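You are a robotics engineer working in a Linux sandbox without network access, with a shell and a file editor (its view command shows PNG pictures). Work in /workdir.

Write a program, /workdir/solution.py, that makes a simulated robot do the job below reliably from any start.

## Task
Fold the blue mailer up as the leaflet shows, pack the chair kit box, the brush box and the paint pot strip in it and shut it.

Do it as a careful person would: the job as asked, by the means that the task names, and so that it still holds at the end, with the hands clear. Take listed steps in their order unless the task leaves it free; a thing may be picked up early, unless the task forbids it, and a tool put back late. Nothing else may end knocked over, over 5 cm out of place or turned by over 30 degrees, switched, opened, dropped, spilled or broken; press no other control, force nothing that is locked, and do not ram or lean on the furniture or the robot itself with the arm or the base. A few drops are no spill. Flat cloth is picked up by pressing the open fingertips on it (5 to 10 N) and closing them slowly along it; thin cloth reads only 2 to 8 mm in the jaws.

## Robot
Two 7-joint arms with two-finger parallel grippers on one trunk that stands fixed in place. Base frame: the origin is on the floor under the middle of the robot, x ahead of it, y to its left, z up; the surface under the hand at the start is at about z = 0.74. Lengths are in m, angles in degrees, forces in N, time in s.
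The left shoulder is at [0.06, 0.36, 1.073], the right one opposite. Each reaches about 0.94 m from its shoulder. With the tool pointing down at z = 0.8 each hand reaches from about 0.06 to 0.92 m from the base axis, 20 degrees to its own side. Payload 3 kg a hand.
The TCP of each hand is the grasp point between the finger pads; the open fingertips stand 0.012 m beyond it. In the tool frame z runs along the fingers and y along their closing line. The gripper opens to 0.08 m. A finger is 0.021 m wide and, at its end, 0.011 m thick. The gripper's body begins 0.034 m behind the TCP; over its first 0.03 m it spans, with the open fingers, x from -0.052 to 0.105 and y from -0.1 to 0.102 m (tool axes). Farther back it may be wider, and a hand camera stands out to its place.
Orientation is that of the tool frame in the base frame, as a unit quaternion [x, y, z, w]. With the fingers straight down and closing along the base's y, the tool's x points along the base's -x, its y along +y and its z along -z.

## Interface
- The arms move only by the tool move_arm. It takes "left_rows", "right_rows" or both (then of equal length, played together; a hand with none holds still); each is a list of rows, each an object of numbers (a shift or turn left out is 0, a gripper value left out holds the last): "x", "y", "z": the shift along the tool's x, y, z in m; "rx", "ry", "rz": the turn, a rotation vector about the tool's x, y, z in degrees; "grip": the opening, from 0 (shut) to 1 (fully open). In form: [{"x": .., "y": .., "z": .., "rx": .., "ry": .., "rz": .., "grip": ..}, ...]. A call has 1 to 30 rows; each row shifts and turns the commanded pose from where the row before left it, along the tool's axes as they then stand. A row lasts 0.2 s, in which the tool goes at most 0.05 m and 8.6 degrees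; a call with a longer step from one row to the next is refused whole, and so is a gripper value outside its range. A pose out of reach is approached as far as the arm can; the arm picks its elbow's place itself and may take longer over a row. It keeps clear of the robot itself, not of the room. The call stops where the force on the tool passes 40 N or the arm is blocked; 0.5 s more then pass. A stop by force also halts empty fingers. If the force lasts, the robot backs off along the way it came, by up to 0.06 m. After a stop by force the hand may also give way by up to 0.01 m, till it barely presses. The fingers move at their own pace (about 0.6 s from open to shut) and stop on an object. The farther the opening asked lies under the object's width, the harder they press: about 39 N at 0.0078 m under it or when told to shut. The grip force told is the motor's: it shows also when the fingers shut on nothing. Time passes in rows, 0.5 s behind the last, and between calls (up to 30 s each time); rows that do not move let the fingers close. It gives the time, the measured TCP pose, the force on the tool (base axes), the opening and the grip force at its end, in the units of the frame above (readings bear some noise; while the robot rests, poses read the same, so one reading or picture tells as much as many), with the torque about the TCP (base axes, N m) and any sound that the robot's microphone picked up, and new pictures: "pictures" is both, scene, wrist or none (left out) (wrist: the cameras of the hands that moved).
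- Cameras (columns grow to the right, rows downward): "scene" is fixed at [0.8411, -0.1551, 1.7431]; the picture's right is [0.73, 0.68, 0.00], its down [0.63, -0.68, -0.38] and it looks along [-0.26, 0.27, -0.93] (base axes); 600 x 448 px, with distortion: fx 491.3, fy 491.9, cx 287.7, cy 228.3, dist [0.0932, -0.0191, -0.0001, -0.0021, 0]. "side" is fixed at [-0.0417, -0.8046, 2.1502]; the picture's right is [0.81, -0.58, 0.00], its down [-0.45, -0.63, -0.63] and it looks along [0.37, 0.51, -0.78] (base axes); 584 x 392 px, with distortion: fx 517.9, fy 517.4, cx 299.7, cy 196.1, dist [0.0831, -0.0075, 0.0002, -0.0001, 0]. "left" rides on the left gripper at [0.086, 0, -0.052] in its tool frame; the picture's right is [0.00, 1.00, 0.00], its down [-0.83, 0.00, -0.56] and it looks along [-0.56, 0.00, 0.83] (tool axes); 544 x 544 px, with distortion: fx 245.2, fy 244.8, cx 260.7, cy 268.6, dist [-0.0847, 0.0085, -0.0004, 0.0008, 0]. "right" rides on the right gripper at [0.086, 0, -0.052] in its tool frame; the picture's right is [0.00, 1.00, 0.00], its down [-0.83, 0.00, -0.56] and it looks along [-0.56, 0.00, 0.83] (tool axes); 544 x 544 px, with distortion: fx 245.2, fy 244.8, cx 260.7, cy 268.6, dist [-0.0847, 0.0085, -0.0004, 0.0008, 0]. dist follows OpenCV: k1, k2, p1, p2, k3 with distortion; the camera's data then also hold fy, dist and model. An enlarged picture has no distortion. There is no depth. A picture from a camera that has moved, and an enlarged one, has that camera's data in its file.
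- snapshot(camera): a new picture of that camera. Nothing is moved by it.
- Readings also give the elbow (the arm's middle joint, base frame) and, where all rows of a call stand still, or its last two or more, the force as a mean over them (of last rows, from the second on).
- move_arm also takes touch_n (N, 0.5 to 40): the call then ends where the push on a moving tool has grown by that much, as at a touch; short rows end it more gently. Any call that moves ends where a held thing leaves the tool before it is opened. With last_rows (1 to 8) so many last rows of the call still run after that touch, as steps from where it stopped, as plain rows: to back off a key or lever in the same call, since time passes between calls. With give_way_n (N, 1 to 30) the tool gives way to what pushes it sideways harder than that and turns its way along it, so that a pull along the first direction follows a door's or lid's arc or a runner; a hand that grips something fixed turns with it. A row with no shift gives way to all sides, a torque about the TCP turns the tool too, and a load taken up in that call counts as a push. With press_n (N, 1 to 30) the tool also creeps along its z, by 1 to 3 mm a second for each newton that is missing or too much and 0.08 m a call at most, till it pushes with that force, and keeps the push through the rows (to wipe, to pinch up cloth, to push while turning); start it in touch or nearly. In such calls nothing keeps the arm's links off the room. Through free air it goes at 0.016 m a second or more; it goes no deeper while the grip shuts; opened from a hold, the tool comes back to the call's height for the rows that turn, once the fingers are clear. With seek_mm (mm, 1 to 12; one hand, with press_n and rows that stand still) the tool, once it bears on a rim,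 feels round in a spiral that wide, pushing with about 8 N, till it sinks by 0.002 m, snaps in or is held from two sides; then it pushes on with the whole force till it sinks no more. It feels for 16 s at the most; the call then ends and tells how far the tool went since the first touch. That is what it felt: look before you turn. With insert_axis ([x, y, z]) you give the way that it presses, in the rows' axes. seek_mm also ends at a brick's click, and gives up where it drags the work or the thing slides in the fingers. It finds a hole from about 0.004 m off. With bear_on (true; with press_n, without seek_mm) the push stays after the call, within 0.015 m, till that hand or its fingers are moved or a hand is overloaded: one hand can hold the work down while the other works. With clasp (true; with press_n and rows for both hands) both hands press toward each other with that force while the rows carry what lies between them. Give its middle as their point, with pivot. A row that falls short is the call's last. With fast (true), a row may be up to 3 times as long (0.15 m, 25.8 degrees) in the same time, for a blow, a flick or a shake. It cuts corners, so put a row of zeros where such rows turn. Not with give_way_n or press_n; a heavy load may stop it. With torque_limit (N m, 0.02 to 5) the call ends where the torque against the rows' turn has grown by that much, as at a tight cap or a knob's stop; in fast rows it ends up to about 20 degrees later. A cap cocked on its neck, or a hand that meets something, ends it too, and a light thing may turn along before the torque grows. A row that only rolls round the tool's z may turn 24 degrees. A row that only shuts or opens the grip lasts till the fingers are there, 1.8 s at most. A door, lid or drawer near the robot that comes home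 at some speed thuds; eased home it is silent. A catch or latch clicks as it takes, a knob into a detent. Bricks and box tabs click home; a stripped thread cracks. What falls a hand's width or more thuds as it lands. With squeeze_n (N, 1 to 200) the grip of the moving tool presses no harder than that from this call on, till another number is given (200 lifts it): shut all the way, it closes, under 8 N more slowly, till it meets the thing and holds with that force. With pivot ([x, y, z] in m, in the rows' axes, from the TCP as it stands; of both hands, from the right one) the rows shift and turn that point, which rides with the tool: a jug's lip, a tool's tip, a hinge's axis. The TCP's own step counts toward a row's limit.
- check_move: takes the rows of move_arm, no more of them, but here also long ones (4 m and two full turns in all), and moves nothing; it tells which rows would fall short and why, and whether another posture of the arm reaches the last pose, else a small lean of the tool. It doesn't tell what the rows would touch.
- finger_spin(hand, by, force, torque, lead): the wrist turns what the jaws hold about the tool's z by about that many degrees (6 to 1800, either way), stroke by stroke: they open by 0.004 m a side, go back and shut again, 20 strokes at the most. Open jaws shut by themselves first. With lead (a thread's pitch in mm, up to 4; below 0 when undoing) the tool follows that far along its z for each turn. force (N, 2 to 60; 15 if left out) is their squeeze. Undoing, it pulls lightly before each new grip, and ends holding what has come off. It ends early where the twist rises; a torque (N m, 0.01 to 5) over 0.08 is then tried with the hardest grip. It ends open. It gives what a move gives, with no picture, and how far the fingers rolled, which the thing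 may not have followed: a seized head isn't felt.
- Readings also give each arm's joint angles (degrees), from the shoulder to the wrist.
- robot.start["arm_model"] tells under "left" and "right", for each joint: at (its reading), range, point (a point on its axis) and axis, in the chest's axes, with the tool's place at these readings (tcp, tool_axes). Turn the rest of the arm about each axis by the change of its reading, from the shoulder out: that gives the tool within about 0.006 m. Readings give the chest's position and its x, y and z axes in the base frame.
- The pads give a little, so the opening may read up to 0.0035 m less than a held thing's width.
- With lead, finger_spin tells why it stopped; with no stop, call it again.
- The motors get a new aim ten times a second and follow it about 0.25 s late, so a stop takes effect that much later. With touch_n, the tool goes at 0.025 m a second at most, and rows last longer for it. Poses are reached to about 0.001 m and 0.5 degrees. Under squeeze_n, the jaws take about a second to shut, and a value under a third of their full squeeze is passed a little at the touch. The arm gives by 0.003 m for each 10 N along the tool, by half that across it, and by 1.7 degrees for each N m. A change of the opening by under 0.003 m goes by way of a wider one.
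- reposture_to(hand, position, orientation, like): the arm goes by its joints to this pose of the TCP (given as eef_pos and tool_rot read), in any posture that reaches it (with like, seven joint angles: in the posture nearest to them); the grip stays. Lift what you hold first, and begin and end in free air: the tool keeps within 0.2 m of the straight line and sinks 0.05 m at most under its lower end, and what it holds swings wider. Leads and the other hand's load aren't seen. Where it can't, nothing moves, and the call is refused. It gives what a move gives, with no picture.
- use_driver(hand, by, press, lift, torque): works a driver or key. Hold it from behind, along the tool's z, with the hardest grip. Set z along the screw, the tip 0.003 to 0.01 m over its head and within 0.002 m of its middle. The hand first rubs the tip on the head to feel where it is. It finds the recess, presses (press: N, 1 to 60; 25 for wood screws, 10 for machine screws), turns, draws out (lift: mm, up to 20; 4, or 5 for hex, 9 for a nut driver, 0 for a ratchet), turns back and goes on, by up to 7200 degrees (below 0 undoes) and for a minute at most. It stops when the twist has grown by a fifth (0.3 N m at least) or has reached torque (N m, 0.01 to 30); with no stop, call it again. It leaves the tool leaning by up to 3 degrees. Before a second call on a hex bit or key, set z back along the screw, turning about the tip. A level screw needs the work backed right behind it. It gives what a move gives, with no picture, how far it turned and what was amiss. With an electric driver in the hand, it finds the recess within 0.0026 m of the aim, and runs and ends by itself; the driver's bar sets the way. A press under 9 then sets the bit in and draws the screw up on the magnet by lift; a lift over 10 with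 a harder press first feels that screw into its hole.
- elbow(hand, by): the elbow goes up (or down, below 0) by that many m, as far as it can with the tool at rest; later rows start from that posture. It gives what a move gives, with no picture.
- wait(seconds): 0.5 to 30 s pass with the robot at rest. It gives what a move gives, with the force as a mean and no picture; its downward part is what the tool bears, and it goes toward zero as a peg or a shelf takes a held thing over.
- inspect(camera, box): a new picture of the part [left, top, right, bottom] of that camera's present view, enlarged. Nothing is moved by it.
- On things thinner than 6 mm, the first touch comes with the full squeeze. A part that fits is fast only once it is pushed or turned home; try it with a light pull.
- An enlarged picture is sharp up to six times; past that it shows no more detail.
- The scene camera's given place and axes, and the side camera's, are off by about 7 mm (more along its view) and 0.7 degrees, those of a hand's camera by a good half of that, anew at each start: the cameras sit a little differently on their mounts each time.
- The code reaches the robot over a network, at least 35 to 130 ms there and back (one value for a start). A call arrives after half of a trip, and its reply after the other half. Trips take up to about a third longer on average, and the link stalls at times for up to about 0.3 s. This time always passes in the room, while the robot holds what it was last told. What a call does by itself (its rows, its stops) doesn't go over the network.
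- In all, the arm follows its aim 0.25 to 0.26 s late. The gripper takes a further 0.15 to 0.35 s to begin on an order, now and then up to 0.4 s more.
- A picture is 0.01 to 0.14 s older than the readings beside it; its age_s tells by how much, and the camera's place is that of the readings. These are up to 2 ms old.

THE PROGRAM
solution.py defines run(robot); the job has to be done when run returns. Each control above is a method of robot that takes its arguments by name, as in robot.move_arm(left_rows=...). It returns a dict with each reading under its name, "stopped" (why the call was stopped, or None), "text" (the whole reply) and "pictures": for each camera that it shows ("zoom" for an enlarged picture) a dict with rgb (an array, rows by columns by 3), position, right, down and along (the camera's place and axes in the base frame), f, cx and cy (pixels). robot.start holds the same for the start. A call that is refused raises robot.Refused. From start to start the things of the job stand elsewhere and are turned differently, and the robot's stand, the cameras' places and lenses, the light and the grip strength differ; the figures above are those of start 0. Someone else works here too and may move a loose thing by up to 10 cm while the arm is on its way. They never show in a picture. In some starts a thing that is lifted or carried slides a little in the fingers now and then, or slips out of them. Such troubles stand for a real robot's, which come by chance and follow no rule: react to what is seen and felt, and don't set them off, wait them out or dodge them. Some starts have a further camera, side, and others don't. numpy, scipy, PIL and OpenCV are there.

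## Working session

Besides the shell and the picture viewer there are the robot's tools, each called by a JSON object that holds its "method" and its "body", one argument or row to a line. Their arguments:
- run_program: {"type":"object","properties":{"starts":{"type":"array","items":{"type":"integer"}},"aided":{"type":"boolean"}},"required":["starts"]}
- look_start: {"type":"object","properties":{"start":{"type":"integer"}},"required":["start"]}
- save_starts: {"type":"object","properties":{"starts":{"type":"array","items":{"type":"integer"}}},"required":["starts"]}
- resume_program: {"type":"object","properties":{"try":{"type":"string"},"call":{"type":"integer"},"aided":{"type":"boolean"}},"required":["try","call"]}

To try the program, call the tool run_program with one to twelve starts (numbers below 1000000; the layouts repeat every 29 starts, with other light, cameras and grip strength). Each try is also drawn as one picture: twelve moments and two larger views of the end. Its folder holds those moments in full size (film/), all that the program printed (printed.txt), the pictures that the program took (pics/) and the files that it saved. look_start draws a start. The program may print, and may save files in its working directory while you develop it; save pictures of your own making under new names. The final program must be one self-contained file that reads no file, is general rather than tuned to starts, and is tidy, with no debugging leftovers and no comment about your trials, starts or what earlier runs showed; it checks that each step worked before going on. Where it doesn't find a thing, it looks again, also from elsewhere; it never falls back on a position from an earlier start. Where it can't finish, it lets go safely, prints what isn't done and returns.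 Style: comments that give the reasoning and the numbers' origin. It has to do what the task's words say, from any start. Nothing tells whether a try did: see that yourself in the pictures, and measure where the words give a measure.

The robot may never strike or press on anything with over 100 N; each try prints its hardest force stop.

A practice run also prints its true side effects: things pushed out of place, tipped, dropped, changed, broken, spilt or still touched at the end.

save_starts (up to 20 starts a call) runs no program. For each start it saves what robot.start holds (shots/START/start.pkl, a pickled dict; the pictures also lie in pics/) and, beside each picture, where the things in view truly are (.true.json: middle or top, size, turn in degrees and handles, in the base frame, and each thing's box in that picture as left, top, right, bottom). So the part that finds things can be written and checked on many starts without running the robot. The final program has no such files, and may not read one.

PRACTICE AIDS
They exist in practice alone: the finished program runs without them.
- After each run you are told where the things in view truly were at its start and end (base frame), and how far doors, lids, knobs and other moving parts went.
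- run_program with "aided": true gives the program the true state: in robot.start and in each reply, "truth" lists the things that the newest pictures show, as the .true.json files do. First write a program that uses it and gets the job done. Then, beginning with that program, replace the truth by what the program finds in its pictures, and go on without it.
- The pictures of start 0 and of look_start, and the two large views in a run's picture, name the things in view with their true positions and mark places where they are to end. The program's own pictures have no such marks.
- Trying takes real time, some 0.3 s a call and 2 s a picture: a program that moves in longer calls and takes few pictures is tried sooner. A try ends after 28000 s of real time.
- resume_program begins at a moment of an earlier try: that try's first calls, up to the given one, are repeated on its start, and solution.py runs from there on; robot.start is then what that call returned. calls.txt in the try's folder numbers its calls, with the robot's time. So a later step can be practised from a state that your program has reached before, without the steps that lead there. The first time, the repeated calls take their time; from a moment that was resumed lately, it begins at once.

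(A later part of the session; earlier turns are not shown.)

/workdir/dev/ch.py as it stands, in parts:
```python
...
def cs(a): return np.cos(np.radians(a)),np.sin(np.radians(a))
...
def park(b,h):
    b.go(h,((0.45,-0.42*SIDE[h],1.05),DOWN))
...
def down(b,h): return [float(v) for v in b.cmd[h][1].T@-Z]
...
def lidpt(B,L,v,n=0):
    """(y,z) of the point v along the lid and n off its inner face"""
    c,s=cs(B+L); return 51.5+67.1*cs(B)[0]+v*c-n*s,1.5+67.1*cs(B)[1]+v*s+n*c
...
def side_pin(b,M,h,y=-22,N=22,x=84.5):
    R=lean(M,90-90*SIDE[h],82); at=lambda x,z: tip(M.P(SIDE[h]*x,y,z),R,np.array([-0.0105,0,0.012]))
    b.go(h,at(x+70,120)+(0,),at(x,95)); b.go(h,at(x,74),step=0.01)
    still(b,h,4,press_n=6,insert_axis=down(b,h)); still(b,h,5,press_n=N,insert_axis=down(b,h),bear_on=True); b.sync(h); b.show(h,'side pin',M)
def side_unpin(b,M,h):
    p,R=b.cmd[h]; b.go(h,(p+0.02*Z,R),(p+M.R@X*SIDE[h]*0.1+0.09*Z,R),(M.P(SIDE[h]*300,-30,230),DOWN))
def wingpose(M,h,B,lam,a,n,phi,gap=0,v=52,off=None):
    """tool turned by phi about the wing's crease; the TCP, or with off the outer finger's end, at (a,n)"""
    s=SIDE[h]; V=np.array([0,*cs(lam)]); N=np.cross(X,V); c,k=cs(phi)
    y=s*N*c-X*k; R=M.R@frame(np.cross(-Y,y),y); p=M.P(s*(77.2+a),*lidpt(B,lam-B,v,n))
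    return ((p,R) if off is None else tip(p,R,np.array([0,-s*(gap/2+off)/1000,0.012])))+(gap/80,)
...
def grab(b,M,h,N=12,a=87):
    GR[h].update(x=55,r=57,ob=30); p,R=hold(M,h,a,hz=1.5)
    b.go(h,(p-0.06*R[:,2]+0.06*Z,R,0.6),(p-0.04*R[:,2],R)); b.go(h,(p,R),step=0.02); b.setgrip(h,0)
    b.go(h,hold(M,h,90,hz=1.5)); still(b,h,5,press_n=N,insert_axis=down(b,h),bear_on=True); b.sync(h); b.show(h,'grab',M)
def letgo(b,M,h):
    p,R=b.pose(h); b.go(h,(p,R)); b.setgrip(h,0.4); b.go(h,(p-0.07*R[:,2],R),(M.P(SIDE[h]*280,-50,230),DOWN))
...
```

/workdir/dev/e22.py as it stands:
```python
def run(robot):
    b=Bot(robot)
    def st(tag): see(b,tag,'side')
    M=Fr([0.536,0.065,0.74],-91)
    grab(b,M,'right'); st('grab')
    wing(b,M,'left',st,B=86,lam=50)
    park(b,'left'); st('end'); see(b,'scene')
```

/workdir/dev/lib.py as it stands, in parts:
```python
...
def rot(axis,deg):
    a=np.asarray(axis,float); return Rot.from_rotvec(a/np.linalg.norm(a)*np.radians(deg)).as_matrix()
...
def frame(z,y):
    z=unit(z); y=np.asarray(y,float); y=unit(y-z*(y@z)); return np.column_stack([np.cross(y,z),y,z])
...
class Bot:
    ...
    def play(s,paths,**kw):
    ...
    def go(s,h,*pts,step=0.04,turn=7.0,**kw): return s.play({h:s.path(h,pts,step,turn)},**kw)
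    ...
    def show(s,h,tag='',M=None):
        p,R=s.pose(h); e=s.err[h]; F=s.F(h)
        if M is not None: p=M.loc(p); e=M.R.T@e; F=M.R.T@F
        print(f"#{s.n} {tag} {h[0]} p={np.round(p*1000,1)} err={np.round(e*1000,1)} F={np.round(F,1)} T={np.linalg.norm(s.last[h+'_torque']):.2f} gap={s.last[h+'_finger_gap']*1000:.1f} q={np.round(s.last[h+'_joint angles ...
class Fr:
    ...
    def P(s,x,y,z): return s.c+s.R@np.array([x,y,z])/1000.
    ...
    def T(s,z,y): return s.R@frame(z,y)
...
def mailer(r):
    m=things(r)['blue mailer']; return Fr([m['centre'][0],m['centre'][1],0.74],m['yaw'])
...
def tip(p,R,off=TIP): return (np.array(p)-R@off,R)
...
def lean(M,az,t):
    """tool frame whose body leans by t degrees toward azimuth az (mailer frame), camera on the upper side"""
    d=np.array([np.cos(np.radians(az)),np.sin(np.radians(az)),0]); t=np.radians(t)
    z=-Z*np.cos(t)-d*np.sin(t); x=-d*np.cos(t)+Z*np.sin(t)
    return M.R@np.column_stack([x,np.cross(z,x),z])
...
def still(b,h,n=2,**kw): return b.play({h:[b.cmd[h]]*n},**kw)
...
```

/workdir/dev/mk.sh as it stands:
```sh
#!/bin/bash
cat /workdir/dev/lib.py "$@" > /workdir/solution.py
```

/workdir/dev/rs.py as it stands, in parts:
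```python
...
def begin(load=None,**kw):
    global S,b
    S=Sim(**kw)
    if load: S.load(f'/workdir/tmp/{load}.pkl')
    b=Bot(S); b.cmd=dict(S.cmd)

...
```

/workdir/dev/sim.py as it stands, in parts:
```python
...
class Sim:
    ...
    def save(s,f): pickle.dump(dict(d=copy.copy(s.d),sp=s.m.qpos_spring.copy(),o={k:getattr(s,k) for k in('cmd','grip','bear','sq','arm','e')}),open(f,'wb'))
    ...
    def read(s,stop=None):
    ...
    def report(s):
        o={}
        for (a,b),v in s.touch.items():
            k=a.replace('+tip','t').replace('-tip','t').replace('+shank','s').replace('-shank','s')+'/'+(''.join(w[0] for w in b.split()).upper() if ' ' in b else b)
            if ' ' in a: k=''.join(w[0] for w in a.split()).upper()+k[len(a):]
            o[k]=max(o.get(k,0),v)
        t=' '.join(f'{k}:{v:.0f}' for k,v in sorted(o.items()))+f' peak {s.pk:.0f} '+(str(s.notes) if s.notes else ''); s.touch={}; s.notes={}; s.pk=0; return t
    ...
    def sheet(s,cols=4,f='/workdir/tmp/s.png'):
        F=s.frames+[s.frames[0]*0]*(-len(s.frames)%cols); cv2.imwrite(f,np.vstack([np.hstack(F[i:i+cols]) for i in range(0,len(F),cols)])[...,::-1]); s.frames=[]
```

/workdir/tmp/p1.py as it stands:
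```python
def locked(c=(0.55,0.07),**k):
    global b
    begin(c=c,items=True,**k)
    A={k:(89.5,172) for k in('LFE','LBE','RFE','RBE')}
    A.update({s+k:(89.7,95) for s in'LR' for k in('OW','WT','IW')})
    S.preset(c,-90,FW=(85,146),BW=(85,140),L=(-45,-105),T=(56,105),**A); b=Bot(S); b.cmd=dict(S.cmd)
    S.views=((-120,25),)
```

```bash
cd /workdir; cat >> dev/ch.py <<'E'
PUSH=np.array([(19,41,0),(4,44,0),(-10,43,.05),(-23,39,.18),(-35,33,.36),(-46,25,.55),(-54,16,.75),(-57,6,1)])
def wing(b,M,h,st,B=86,lam=35,end=-22):
    W=lambda *a,**k: wingpose(M,h,B,*a,v=57,**k)
    arc=lambda w,phi,g: W(lam,50*cs(w)[0],50*cs(w)[1],phi,g)
    b.go(h,W(lam,110,70,60,70),W(lam,85,25,38,70),arc(0,38,70),step=0.03); st('round wing')
    b.play({h:[arc(38*u,38,70-62*u) for u in np.linspace(0.1,1,10)]+[arc(w,w,8) for w in np.linspace(44,66,5)]}); st('66')
    push=lambda a,n,u,l=lam: W(l+(end-l)*u,a,n,66,24,off=0)
    b.go(h,*[push(*k) for k in PUSH[:3]],step=0.005); st('100')
    b.go(h,*[push(*k) for k in PUSH[3:6]],step=0.008,turn=4); st('150')
    b.go(h,*[push(*k) for k in PUSH[6:]],step=0.008,turn=4); b.show(h,'',M); st('flat')
    b.go(h,*[push(*k,l=lam-8) for k in PUSH[-2:0:-1]],step=0.012); st('back')
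    b.go(h,W(lam,10,50,66,24,off=0),W(lam,20,85,66,24,off=0),W(lam,90,110,66,24,off=0),step=0.02); st('wing')
E
python3 dev/rs.py <<'E' | dev/f
exec(open('/workdir/tmp/p1.py').read()); locked()
M=mailer(S.read())
park(b,'left'); park(b,'right')
grab(b,M,'right'); b.go('left',wingpose(M,'left',86,50,-3,50,94,8,57)); st('calib')
locked(); park(b,'left'); park(b,'right')
grab(b,M,'left'); S.report()
wing(b,M,'right',st); S.save('tmp/t2.pkl')
letgo(b,M,'left'); park(b,'right'); grab(b,M,'right'); st('swap')
wing(b,M,'left',st,lam=28); letgo(b,M,'right'); side_pin(b,M,'left'); st('swap'); S.save('tmp/t3.pkl')
S.sheet(5)
E
dev/mk.sh dev/ch.py dev/e22.py
```

```text
#7 grab r p=[ 55.1 -51.5  58.4] err=[ 0.1  0.  -0.2] F=[-4.   0.2 11.9].10 gap=2.8 q=[20, 32, 21, 125, 63, 14, -114]
   [9] calib: BW=81 FW=90 L=-45 T=53 | [0.55, 0.0693, 0.7415] yaw -89.9 tilt 0 Rt/FW:26 peak 13 {'low right': 37, 'armgap': 58}
#7 grab l p=[-55.  -51.5  58.4] err=[-0.1  0.  -0.2] F=[ 4.   0.5 11.9].11 gap=2.8 q=[19, 23, 8, 136, 73, 25, -133]
   [9] round wing: BW=81 FW=90 L=-45 T=53 | [0.5501, 0.0706, 0.7415] yaw -90.1 tilt 0 Lt/FW:26 peak 2 {'low left': 37}
   [11] 66: BW=81 FW=90 L=-35 RLW=59 T=52 | [0.5507, 0.0712, 0.7417] yaw -89.7 tilt 0 Lt/FW:27 Rt/RLW:4 peak 2 {'low left': 37}
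   [13] 100: BW=81 FW=90 L=-38 RLW=108 T=52 | [0.5513, 0.0718, 0.7415] yaw -89.2 tilt 0 Lt/FW:27 Rt/RLW:3 peak 3 {'low left': 36}
   [15] 150: BW=81 FW=90 L=-76 RLW=151 T=51 | [0.5512, 0.0718, 0.7415] yaw -89.2 tilt 0 Lt/FW:27 Rt/RLW:4 peak 3 {'low left': 36}
#16  r p=[ 13.8 113.2  68.8] err=[-0.   0.1  0.6] F=[0.7 0.8 3.1].07 gap=23.9 q=[20, 49, 15, 90, 16, 31, 24]
   [17] flat: BW=81 FW=90 L=-110 RLW=180 T=51 | [0.5512, 0.0718, 0.7415] yaw -89.3 tilt 0 Lt/FW:27 Rt/RLW:3 Rt/lid:1 peak 4 {'armgap': 51, 'low left': 36}
   [19] back: BW=81 FW=90 L=-54 RLW=95 T=51 | [0.5507, 0.0717, 0.7415] yaw -89.6 tilt 0 Lt/FW:27 Rt/RLW:3 peak 3 {'armgap': 56, 'low left': 36}
   [21] wing: BW=81 FW=90 L=-54 RLW=95 T=51 | [0.5507, 0.0717, 0.7415] yaw -89.6 tilt 0 Lt/FW:27 peak 1 {'low left': 35}
#30 grab r p=[ 55.1 -51.5  58.2] err=[ 0.1  0.  -0.5] F=[-3.5 -0.1 11.9].07 gap=2.8 q=[18, 33, 23, 125, 61, 13, -113]
   [31] swap: BW=81 FW=90 L=-51 RLW=95 T=51 | [0.5501, 0.0718, 0.7415] yaw -90.0 tilt 0 Lt/FW:27 Rt/FW:26 peak 12 {'low left': 36, 'low right': 37}
   [33] round wing: BW=81 FW=90 L=-51 RLW=94 T=50 | [0.5501, 0.0718, 0.7415] yaw -89.9 tilt 0 Rt/FW:26 peak 2 {'low right': 37}
   [35] 66: BW=81 FW=90 LLW=59 L=-40 RLW=94 T=50 | [0.5509, 0.0711, 0.7419] yaw -90.4 tilt 0 Lt/LLW:4 Rt/FW:27 peak 2 {'low right': 37}
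   [37] 100: BW=81 FW=90 LLW=113 L=-40 RLW=94 T=50 | [0.5517, 0.0703, 0.7416] yaw -91.0 tilt 0 Lt/LLW:3 Rt/FW:27 peak 3 {'low right': 36}
   [39] 150: BW=81 FW=90 LLW=153 L=-79 RLW=94 T=50 | [0.5513, 0.0705, 0.7415] yaw -90.8 tilt 0 Lt/LLW:4 Rt/FW:27 peak 3 {'low right': 36}
#40  l p=[-13.7 113.2  68.7] err=[0.1 0.1 0.4] F=[-0.5  0.7  2.5].06 gap=23.9 q=[10, 40, 14, 106, 25, 30, 7]
   [41] flat: BW=81 FW=90 LLW=180 L=-110 RLW=94 T=50 | [0.5512, 0.0706, 0.7415] yaw -90.8 tilt 0 Lt/LLW:3 Lt/lid:1 Rt/FW:27 peak 4 {'armgap': 51, 'low right': 36}
   [43] back: BW=81 FW=90 LLW=95 L=-55 RLW=94 T=51 | [0.5507, 0.0707, 0.7415] yaw -90.4 tilt 0 Lt/LLW:3 Rt/FW:26 peak 3 {'armgap': 56, 'low right': 35}
   [45] wing: BW=81 FW=90 LLW=95 L=-54 RLW=94 T=51 | [0.5507, 0.0707, 0.7415] yaw -90.4 tilt 0 Rt/FW:26 peak 1 {'low right': 35}
#52 side pin l p=[-95.1 -22.   81.8] err=[-0.2  0.   0.6] F=[ 0.8  0.2 22. ].24 gap=-0.0 q=[-14, 38, 14, 127, 83, 75, 17]
   [53] swap: BW=81 FW=89 LIW=87 LLW=95 LWT=92 L=-53 RLW=93 T=50 | [0.5506, 0.0705, 0.7416] yaw -90.3 tilt 0 7 Lt/LWT:11 Rt/FW:26 peak 22 {'low right': 36}
```

{"method": "resume_program", "body": {
  "try": "043_start25",
  "call": 188,
  "aided": true
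}}

```text
start 25: the program ran to its end; ended at 307 s after 23 calls; force stops 0; side effects: mailer front is still touched; picture: runs/045_start25/film.png
truly, at the start (base frame, m): blue mailer middle [0.596, 0.073, 0.741], turned -99.0 degrees; chair kit box middle [0.525, -0.408, 0.76], turned -6.0 degrees; blue mailer inside top [0.6, 0.073, 0.743], turned -99.0 degrees; brush box middle [0.534, -0.324, 0.76], turned -6.0 degrees; paint pot strip middle [0.542, -0.249, 0.76], turned -6.0 degrees; blue mailer left back ear middle [0.694, 0.167, 0.741], turned to 0.0 degrees (shut 90.0, open 0.0); blue mailer left outer wall middle [0.614, 0.194, 0.741], turned to -0.0 degrees (shut 90.0, open 0.0); blue mailer back wall middle [0.68, 0.061, 0.741], turned to -0.0 degrees (shut 90.0, open 0.0); blue mailer left wall top middle [0.619, 0.231, 0.741], turned to -0.0 degrees (shut 90.0, open 0.0); blue mailer left front ear middle [0.529, 0.192, 0.741], turned to -0.0 degrees (shut 90.0, open 0.0); blue mailer left inner wall middle [0.625, 0.266, 0.741], turned to -0.0 degrees (shut 90.0, open 0.0); blue mailer left lid wing middle [0.777, 0.149, 0.741], turned to 0.0 degrees (shut 90.0, open 0.0); blue mailer front wall middle [0.512, 0.086, 0.741], turned to 0.0 degrees (shut 90.0, open 0.0); blue mailer lid middle [0.762, 0.048, 0.741], turned to -0.0 degrees (shut 90.0, open 0.0); blue mailer right back ear middle [0.662, -0.045, 0.741], turned to 0.0 degrees (shut 90.0, open 0.0); blue mailer right outer wall middle [0.578, -0.047, 0.741], turned to -0.0 degrees (shut 90.0, open 0.0)
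truly, at the end (base frame, m): blue mailer middle [0.537, 0.064, 0.742], turned -91.0 degrees; chair kit box middle [0.525, -0.408, 0.76], turned -6.0 degrees; blue mailer inside top [0.541, 0.064, 0.743], turned -91.0 degrees; brush box middle [0.534, -0.324, 0.76], turned -6.0 degrees; paint pot strip middle [0.542, -0.249, 0.76], turned -6.0 degrees; blue mailer right front ear middle [0.481, -0.042, 0.774], turned to -5.8 degrees (shut 90.0, open 0.0); blue mailer front wall middle [0.485, 0.065, 0.775], turned to 89.9 degrees (shut 90.0, open 0.0); blue mailer right outer wall middle [0.534, -0.058, 0.742], turned to 0.2 degrees (shut 90.0, open 0.0); blue mailer right back ear middle [0.59, -0.044, 0.773], turned to -0.8 degrees (shut 90.0, open 0.0); blue mailer back wall middle [0.592, 0.063, 0.775], turned to 82.8 degrees (shut 90.0, open 0.0); blue mailer right wall top middle [0.534, -0.095, 0.742], turned to -0.0 degrees (shut 90.0, open 0.0); blue mailer left front ear middle [0.509, 0.15, 0.774], turned to 89.4 degrees (shut 90.0, open 0.0); blue mailer left inner wall middle [0.538, 0.146, 0.776], turned to 91.2 degrees (shut 90.0, open 0.0); blue mailer left wall top middle [0.538, 0.149, 0.809], turned to 88.2 degrees (shut 90.0, open 0.0); blue mailer left outer wall middle [0.538, 0.153, 0.775], turned to 89.6 degrees (shut 90.0, open 0.0); blue mailer right inner wall middle [0.533, -0.131, 0.742], turned to -0.0 degrees (shut 90.0, open 0.0)
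truly, parts that move: blue mailer left back ear turns from 90 (shut) to 0 (open) degrees: 0 at the start, 0 to 89.4 on the way, 89.4 at the end; blue mailer left outer wall turns from 90 (shut) to 0 (open) degrees: -0 at the start, -0 to 89.6 on the way, 89.6 at the end; blue mailer back wall turns from 90 (shut) to 0 (open) degrees: -0 at the start, -0 to 89.5 on the way, 82.8 at the end; blue mailer left wall top turns from 90 (shut) to 0 (open) degrees: -0 at the start, -0 to 88.9 on the way, 88.2 at the end; blue mailer left front ear turns from 90 (shut) to 0 (open) degrees: -0 at the start, -0 to 89.5 on the way, 89.4 at the end; blue mailer left inner wall turns from 90 (shut) to 0 (open) degrees: -0 at the start, -0 to 91.2 on the way, 91.2 at the end; blue mailer left lid wing turns from 90 (shut) to 0 (open) degrees: 0 at the start, -1.3 to 172 on the way, 95.6 at the end; blue mailer front wall turns from 90 (shut) to 0 (open) degrees: 0 at the start, 0 to 90.3 on the way, 89.9 at the end
```

```bash
cd /workdir; dev/lg
```

```text
/workdir/runs/045_start25
#5 grab r p=[ 55.  -51.8  58.4] err=[-0.4  0.2 -1.2] F=[-0.3 -1.7 10.5] T=0.12 gap=2.7 q=[8, 34, 34, 129, 56, 7, -109]
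   [6] grab: BW=89 FW=90 LFE=90 LIW=91 LWT=89 L=-38 RFE=-6 | [0.536, 0.064, 0.741] yaw -91.0 tilt 0
   [8] round wing: BW=89 FW=90 LBE=89 LOW=90 LWT=89 L=-38 RFE=-6 | [0.536, 0.064, 0.742] yaw -91.0 tilt 0
   [10] 66: BW=89 FW=90 LBE=89 LIW=91 LLW=61 LOW=90 LWT=88 L=-36 RFE=-6 | [0.537, 0.065, 0.742] yaw -91.0 tilt 0
   [12] 100: BW=88 FW=90 LBE=89 LLW=109 LWT=88 L=-37 RFE=-6 TF=11 | [0.538, 0.064, 0.742] yaw -92.0 tilt 0
   [14] 150: BW=83 FW=90 LBE=89 LLW=160 LWT=88 L=-65 RFE=-6 TF=11 | [0.538, 0.064, 0.741] yaw -92.0 tilt 0
#15  l p=[-15.6 113.9  71.2] err=[-1.8  0.8  2.9] F=[-4.3 -1.2  6.9] T=0.26 gap=24.8 q=[44, 41, -24, 104, 58, 42, -11]
   [16] flat: BW=83 FW=90 LBE=89 LLW=172 L=-114 RFE=-6 TF=16 | [0.537, 0.064, 0.741] yaw -92.0 tilt 0
   [18] back: BW=83 FW=90 LBE=89 LIW=91 LLW=96 LWT=88 L=-60 RFE=-6 | [0.537, 0.064, 0.742] yaw -91.0 tilt 0
   [20] wing: BW=83 FW=90 LFE=89 LIW=91 LLW=96 LOW=90 LWT=88 RFE=-6 | [0.537, 0.064, 0.741] yaw -91.0 tilt 0
   [22] end: BW=83 FW=90 LFE=89 LIW=91 LOW=90 LWT=88 RFE=-6 | [0.537, 0.064, 0.741] yaw -91.0 tilt 0
   [23] scene: BW=83 FW=90 LFE=89 LIW=91 LOW=90 LWT=88 RFE=-6 | [0.537, 0.064, 0.742] yaw -91.0 tilt 0
```

```bash
cd /workdir
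cat >> dev/ch.py <<'E'
def shut(b,M,h,st,B=86,lam=28,x=6):
    R=M.R@frame(-Z,-Y*SIDE[h])
    def at(yb,z,g): return tip(M.P(SIDE[h]*x,yb-g/2,z),R)+(g/80,)
    def behind(l,dz,dy): y,z=lidpt(B,l-B,99.5); return at(y+dy,z+dz,80)
    def ridge(e,T,D,B=89):
        y,z=lidpt(B,180-e-B,99.5); (c,s),(c2,s2)=cs(e),cs(T-e)
        yb=y+(D*c+1.5)/s; return at(yb,z-D,min(80,yb-y+(D*c2+1.5)/s2))
    b.go(h,behind(lam,110,40),behind(lam,26,40)); st('behind')
    b.go(h,behind(lam,24,5),behind(45,20,-2),behind(60,14,-4),behind(75,5,-3),behind(90,-12,1.5),step=0.012); st('upright')
    K=np.array([(90,55,12),(75,60,14),(60,75,16),(52,86,19),(45,98,22),(38,109,24),(30,110,24),(20,106,19)],float)
    for k in range(len(K)-1):
        b.play({h:[ridge(*(K[k]+(K[k+1]-K[k])*u)) for u in np.linspace(0.25,1,4)]})
        if k: st(f'e={K[k+1,0]}')
    b.go(h,at(-5,92,80),at(-22,96,80),at(-26,76,80),step=0.006); st('low')
    still(b,h,6,press_n=6); b.show(h,'',M); st('pressed')
    b.go(h,at(-26,130,80)); st('shut')
E
python3 dev/rs.py <<'E' | dev/f
exec(open('/workdir/tmp/p1.py').read()); begin('t3',c=(0.55,0.07),items=True); S.views=((-110,8),); S.scale=1100
M=mailer(S.read())
shut(b,M,'right',st)
side_unpin(b,M,'left'); S.run(2); st('free')
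S.sheet(4)
E
```

```text
   [2] behind: BW=81 FW=89 LIW=86 LLW=95 LWT=93 L=-53 RLW=93 T=50 | [0.5506, 0.0705, 0.7416] yaw -90.3 tilt 0 7 Lt/LWT:11 peak 2 
   [4] upright: BW=82 FW=89 LIW=85 LLW=94 LWT=95 L=10 RLW=93 T=53 | [0.5505, 0.0706, 0.7415] yaw -90.3 tilt 0 0 Lt/LWT:11 Rbody/tuck:3 Rt/lid:33 Rt/tuck:4 peak 32 
   [6] FAIL: BW=91 FW=84 LIW=82 LLW=94 LWT=98 L=-18 RLW=93 T=61 | [0.5505, 0.0706, 0.7415] yaw -90.3 tilt 0 BW/LWT:6 BW/RWT:78 Lt/LWT:11 Rbody/tuck:35 Rs/tuck:17 Rt/lid:34 Rt/tuck:40 peak 40 
```

View /workdir/tmp/s.png

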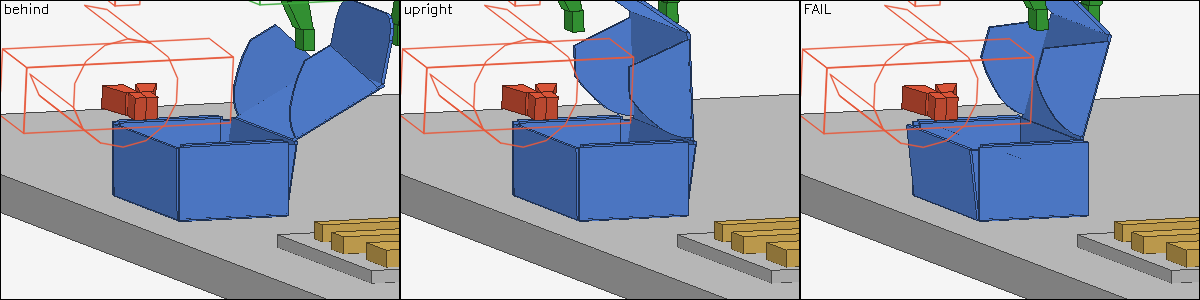

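```bash
cd /workdir; cat >> dev/ch.py <<'E'
def shut(b,M,h,st,B=86,lam=28,x=50,dy=0,dz=0):
    def pose(P,psi,g,x=x,t=90): return tip(M.P(SIDE[h]*x,P[0]+dy,P[1]+dz),M.R@rot(X,psi-180)@M.R.T@lean(M,90-90*SIDE[h],t))+(g/80,)
    def under(l,psi,n=-15,**k): return pose(lidpt(B,l-B,76,n),psi,0,**k)
    def jaws(A,psi,g): c,s=cs(psi); return pose(np.add(A,(g/2*c+10.5*s,g/2*s-10.5*c)),psi,g)
    def ridge(e,T,u,w=24,B=89):
        l=180-e; A=np.array(lidpt(B,l-B,99.5-w,-1.5)); c,s=cs(l+T); d=np.add(lidpt(B,l-B,99.5),(u*c+1.5*s,u*s-1.5*c))-A
        return jaws(A,np.degrees(np.arctan2(d[1],d[0]))%360,np.linalg.norm(d))
    b.go(h,under(lam+40,180,x=180),under(lam,180,-36,x=130),under(lam,180,-36),step=0.03); st('under')
    b.go(h,*[under(lam+(110-lam)*u,175-60*u) for u in np.linspace(0,1,8)],step=0.012); st('upright')
    K=np.array([(70,12,30),(62,40,42),(52,76,42),(44,98,42),(37,109,42),(30,109,40),(24,107,29)],float)
    A=lidpt(B,110-B,80,-1.5); b.play({h:[jaws(A,115,g) for g in np.linspace(0,50,6)]})
    for k in range(len(K)-1):
        b.go(h,*[ridge(*(K[k]+(K[k+1]-K[k])*u)) for u in np.linspace(0.2,1,5)])
        st(f'e={K[k+1,0]}')
    A=lidpt(89,67,75,-1.5); b.go(h,jaws(A,178,64),step=0.005)
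    b.play({h:[jaws(lidpt(89,67+22*u,75,-1.5),178+2*u,64) for u in np.linspace(0.1,1,10)]}); st('low')
    still(b,h,6,press_n=6,insert_axis=down(b,h)); b.show(h,'',M); st('pressed')
    p,R=b.cmd[h]; b.go(h,(p+0.05*Z,R)); st('shut')
E
python3 dev/rs.py <<'E' | dev/f
exec(open('/workdir/tmp/p1.py').read()); begin('t3',c=(0.55,0.07),items=True); S.views=((-100,8),); S.scale=1100
M=mailer(S.read())
shut(b,M,'right',st)
side_unpin(b,M,'left'); S.run(2); st('free')
S.sheet(4)
E
```

```text
   [2] under: BW=81 FW=89 LIW=86 LLW=94 LWT=93 L=-53 RLW=93 T=50 | [0.5503, 0.0707, 0.7416] yaw -90.3 tilt 0 1 Lt/LWT:11 peak 2 {'low right': 22}
   [4] upright: BW=82 FW=89 LIW=84 LLW=94 LWT=96 L=28 RLW=93 T=50 | [0.5491, 0.07, 0.7422] yaw -91.1 tilt 0 8 Lt/LWT:12 Rs/lid:3 peak 2 {'low right': 32}
   [7] e=62.0: BW=91 FW=88 LIW=82 LLW=94 LWT=98 L=21 RLW=93 T=54 | [0.5465, 0.0688, 0.7428] yaw -92.8 tilt 1 BW/LWT:2 BW/RWT:26 Lt/LWT:15 Rs/lid:1 Rt/lid:3 Rt/tuck:1 peak 2 
   [9] e=52.0: BW=91 FW=88 LIW=81 LLW=94 LWT=98 L=34 RLW=93 T=85 | [0.5474, 0.0694, 0.7417] yaw -92.2 tilt 0 BW/LWT:2 BW/RWT:2 Lt/LWT:15 Rt/lid:1 Rt/tuck:2 peak 2 
   [11] e=44.0: BW=91 FW=88 LIW=81 LLW=94 LWT=98 L=44 RLW=93 T=106 | [0.548, 0.0696, 0.7415] yaw -91.8 tilt 0 Lt/LWT:14 Rt/tuck:3 peak 4 
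   [13] e=37.0: BW=91 FW=88 LIW=81 LLW=94 LWT=98 L=51 RLW=93 T=112 | [0.5504, 0.0706, 0.7415] yaw -90.2 tilt 0 Lt/LWT:14 Rt/lid:1 Rt/tuck:3 peak 4 {'low right': 29}
   [15] e=30.0: BW=91 FW=88 LIW=81 LLW=94 LWT=98 L=58 RLW=93 T=112 | [0.5504, 0.0706, 0.7415] yaw -90.1 tilt 0 Lt/LWT:11 Rt/lid:3 Rt/tuck:3 peak 3 {'low right': 14}
   [17] e=24.0: BW=91 FW=88 LIW=82 LLW=94 LWT=98 L=65 RLW=93 T=109 | [0.5507, 0.0709, 0.7415] yaw -89.8 tilt 0 Lt/LWT:11 Rt/lid:4 Rt/tuck:3 peak 4 {'low right': 14}
   [20] low: BW=91 FW=84 LIW=82 LLW=94 LWT=98 L=86 RLW=92 T=32 | [0.5506, 0.0708, 0.7415] yaw -90.1 tilt 0 BW/LWT:2 BW/RWT:2 FW/tuck:4 Lt/LWT:11 Rt/lid:9 Rt/tuck:2 peak 9 {'low right': 27}
#21  r p=[ 61.9 -54.3  84.4] err=[-0.1 -0.1  1.2] F=[-0.1  0.6  6. ].20 gap=64.1 q=[-18, 51, 39, 124, 94, 59, 9]
   [22] pressed: BW=91 FW=84 LIW=82 LLW=94 LWT=98 L=86 RLW=92 T=32 | [0.5506, 0.0708, 0.7415] yaw -90.1 tilt 0 BW/LWT:2 BW/RWT:2 FW/tuck:4 Lt/LWT:11 Rt/lid:8 peak 9 {'low right': 33}
   [24] shut: BW=91 FW=84 LIW=82 LLW=94 LWT=98 L=53 RLW=92 T=50 | [0.5505, 0.0708, 0.7417] yaw -90.1 tilt 0 BW/LWT:1 BW/RWT:1 Lt/LWT:11 Rt/lid:2 peak 4 
   [26] free: BW=91 FW=84 LIW=83 LLW=93 LWT=97 L=52 RLW=92 T=50 | [0.5496, 0.0707, 0.7415] yaw -90.5 tilt 0 BW/LWT:1 BW/RWT:1 Rt/lid:1 peak 20 
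```

View /workdir/tmp/s.png

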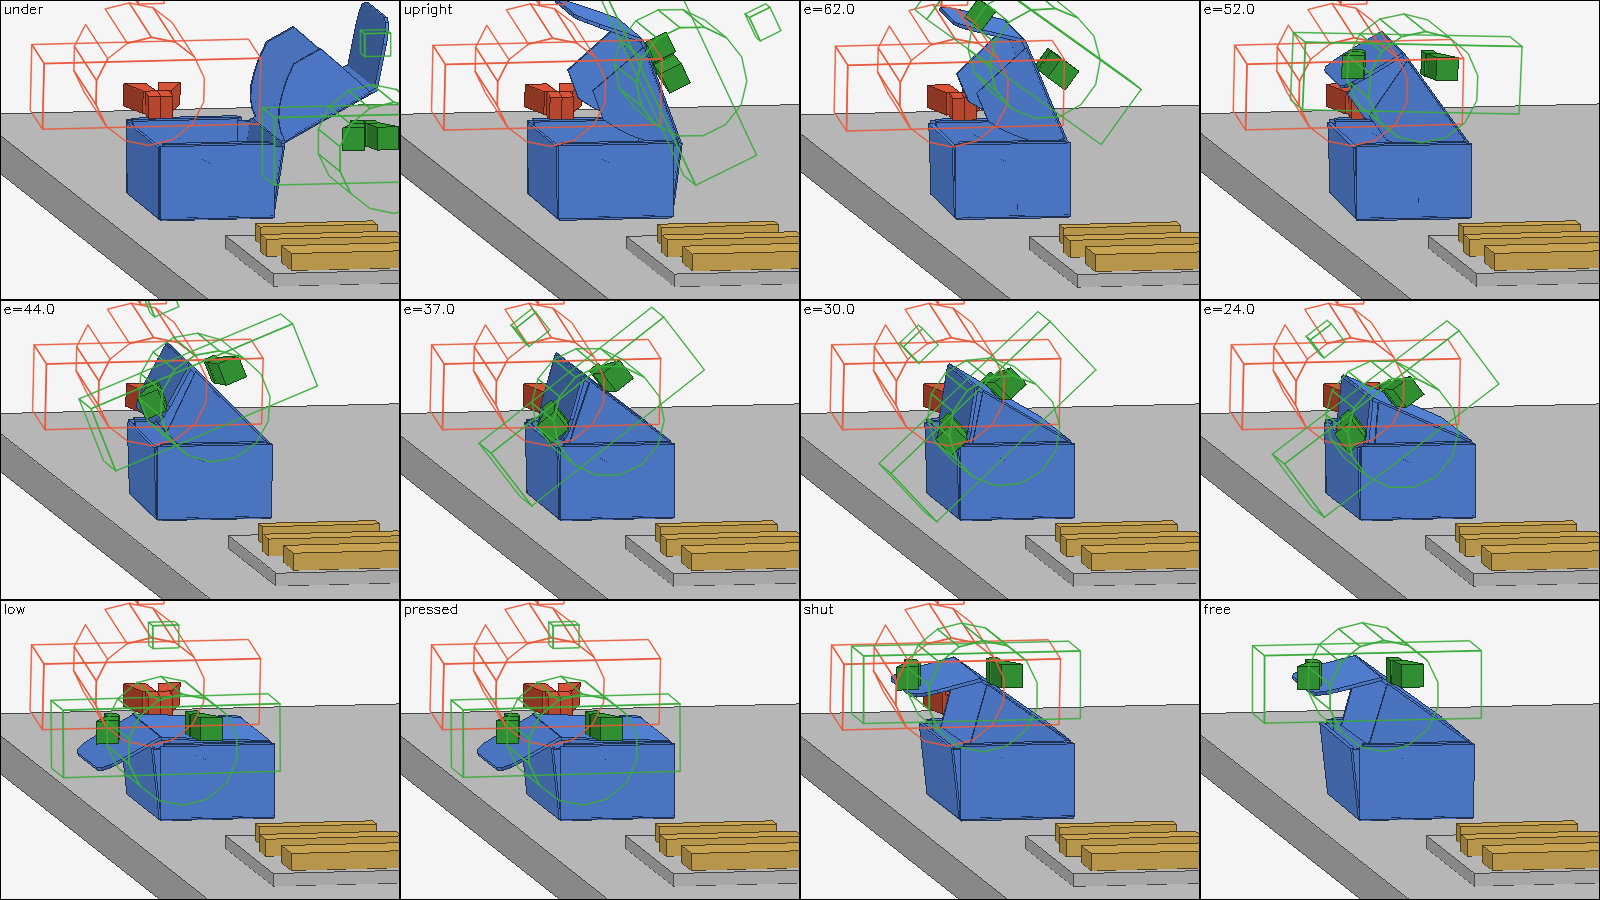

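```bash
cd /workdir; cat >> dev/ch.py <<'E'
def shut(b,M,h,st,B=86,lam=28,x=50,dy=0,dz=0,G=46):
    def pose(P,psi,g,x=x,t=90): return tip(M.P(SIDE[h]*x,P[0]+dy,P[1]+dz),M.R@rot(X,psi-180)@M.R.T@lean(M,90-90*SIDE[h],t))+(g/80,)
    def under(l,psi,n=-15,**k): return pose(lidpt(B,l-B,76,n),psi,0,**k)
    def jaws(e,w,psi,g=G): c,s=cs(psi); return pose(np.add(lidpt(89,91-e,99.5-w,-1.5),(g/2*c+10.5*s,g/2*s-10.5*c)),psi,g)
    def ridge(e,T,w): return jaws(e,w,180-e+T-np.degrees(np.arcsin(((w+1.5*np.tan(np.radians(T/2)))*cs(T)[1])/G)))
    b.go(h,under(lam+40,180,x=180),under(lam,180,-36,x=130),under(lam,180,-36),step=0.03); st('under')
    b.go(h,*[under(lam+(110-lam)*u,175-55*u) for u in np.linspace(0,1,8)],step=0.012); st('upright')
    K=np.array([(68,20,22),(60,50,22),(52,78,24),(44,98,28),(37,109,34),(30,109,37),(22,107,42)],float)
    b.play({h:[jaws(68,22,122,g) for g in np.linspace(0,G,6)]})
    for k in range(len(K)-1):
        b.go(h,*[ridge(*(K[k]+(K[k+1]-K[k])*u)) for u in np.linspace(0.2,1,5)])
        st(f'e={K[k+1,0]}')
    b.play({h:[jaws(22-21*u,42-8*u,198-16*u) for u in np.linspace(0.1,1,10)]}); st('low')
    still(b,h,6,press_n=6,insert_axis=down(b,h)); b.show(h,'',M); st('pressed')
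    p,R=b.cmd[h]; b.go(h,(p+0.05*Z,R)); st('shut')
E
python3 dev/rs.py <<'E' | dev/f
exec(open('/workdir/tmp/p1.py').read()); begin('t3',c=(0.55,0.07),items=True); S.views=((-100,8),); S.scale=1100
M=mailer(S.read())
shut(b,M,'right',st)
side_unpin(b,M,'left'); S.run(2); st('free')
S.sheet(4)
E
```

```text
   [2] under: BW=81 FW=89 LIW=86 LLW=94 LWT=93 L=-53 RLW=93 T=50 | [0.5503, 0.0707, 0.7416] yaw -90.3 tilt 0 1 Lt/LWT:11 peak 2 {'low right': 22}
   [4] upright: BW=82 FW=89 LIW=84 LLW=94 LWT=96 L=29 RLW=93 T=50 | [0.549, 0.07, 0.7422] yaw -91.2 tilt 1 8 Lt/LWT:12 Rs/lid:3 peak 2 {'low right': 32}
   [7] e=60.0: BW=91 FW=89 LIW=81 LLW=94 LWT=98 L=26 RLW=93 T=59 | [0.5479, 0.0694, 0.742] yaw -91.9 tilt 0 BW/LWT:1 BW/RWT:19 Lt/LWT:14 Rs/lid:3 Rt/lid:3 Rt/tuck:4 peak 2 
   [9] e=52.0: BW=91 FW=89 LIW=81 LLW=94 LWT=98 L=38 RLW=93 T=81 | [0.5481, 0.0695, 0.7415] yaw -91.7 tilt 0 BW/LWT:1 BW/RWT:1 Lt/LWT:14 Rt/tuck:3 peak 4 
   [11] e=44.0: BW=91 FW=89 LIW=82 LLW=94 LWT=98 L=53 RLW=93 T=92 | [0.5516, 0.0708, 0.7415] yaw -89.4 tilt 0 Lt/LWT:14 Rt/tuck:4 peak 4 
   [13] e=37.0: BW=85 FW=89 LIW=82 LLW=94 LWT=98 L=70 RLW=93 T=87 | [0.553, 0.0715, 0.7415] yaw -88.4 tilt 0 FW/tuck:1 Lt/LWT:13 Rt/tuck:4 peak 4 
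   [15] e=30.0: BW=84 FW=89 LIW=82 LLW=94 LWT=98 L=76 RLW=93 T=79 | [0.5544, 0.0723, 0.7415] yaw -87.4 tilt 0 FW/tuck:1 Lt/LWT:15 Rt/tuck:4 peak 4 {'low right': 32}
   [17] e=22.0: BW=84 FW=89 LIW=82 LLW=94 LWT=98 L=79 RLW=93 T=74 | [0.5549, 0.0725, 0.7415] yaw -87.1 tilt 0 FW/tuck:2 Lt/LWT:15 Rt/tuck:5 peak 5 {'low right': 32}
   [19] low: BW=91 FW=89 LIW=82 LLW=94 LWT=98 L=87 RLW=93 T=38 | [0.5549, 0.0725, 0.7415] yaw -87.1 tilt 0 BW/LWT:3 BW/RWT:3 FW/tuck:6 Lt/LWT:15 Rt/lid:11 Rt/tuck:2 peak 10 {'low right': 31}
#20  r p=[ 62.  -36.   82.2] err=[0.  0.2 1.3] F=[0.5 0.9 6. ].15 gap=46.1 q=[-18, 53, 39, 121, 92, 59, 9]
   [21] pressed: BW=91 FW=89 LIW=82 LLW=94 LWT=98 L=87 RLW=92 T=38 | [0.5549, 0.0725, 0.7415] yaw -87.0 tilt 0 BW/LWT:2 BW/RWT:2 FW/tuck:5 Lt/LWT:15 Rt/lid:8 peak 10 {'low right': 31}
   [23] shut: BW=91 FW=89 LIW=82 LLW=94 LWT=98 L=53 RLW=92 T=49 | [0.5548, 0.0725, 0.7415] yaw -87.1 tilt 0 BW/LWT:1 BW/RWT:1 Lt/LWT:15 Rt/lid:2 Rt/tuck:0 peak 4 
   [25] free: BW=91 FW=88 LIW=83 LLW=93 LWT=97 L=53 RLW=92 T=50 | [0.5544, 0.0727, 0.7415] yaw -87.3 tilt 0 BW/LWT:1 BW/RWT:1 Rt/lid:1 Rt/tuck:1 peak 20 
```

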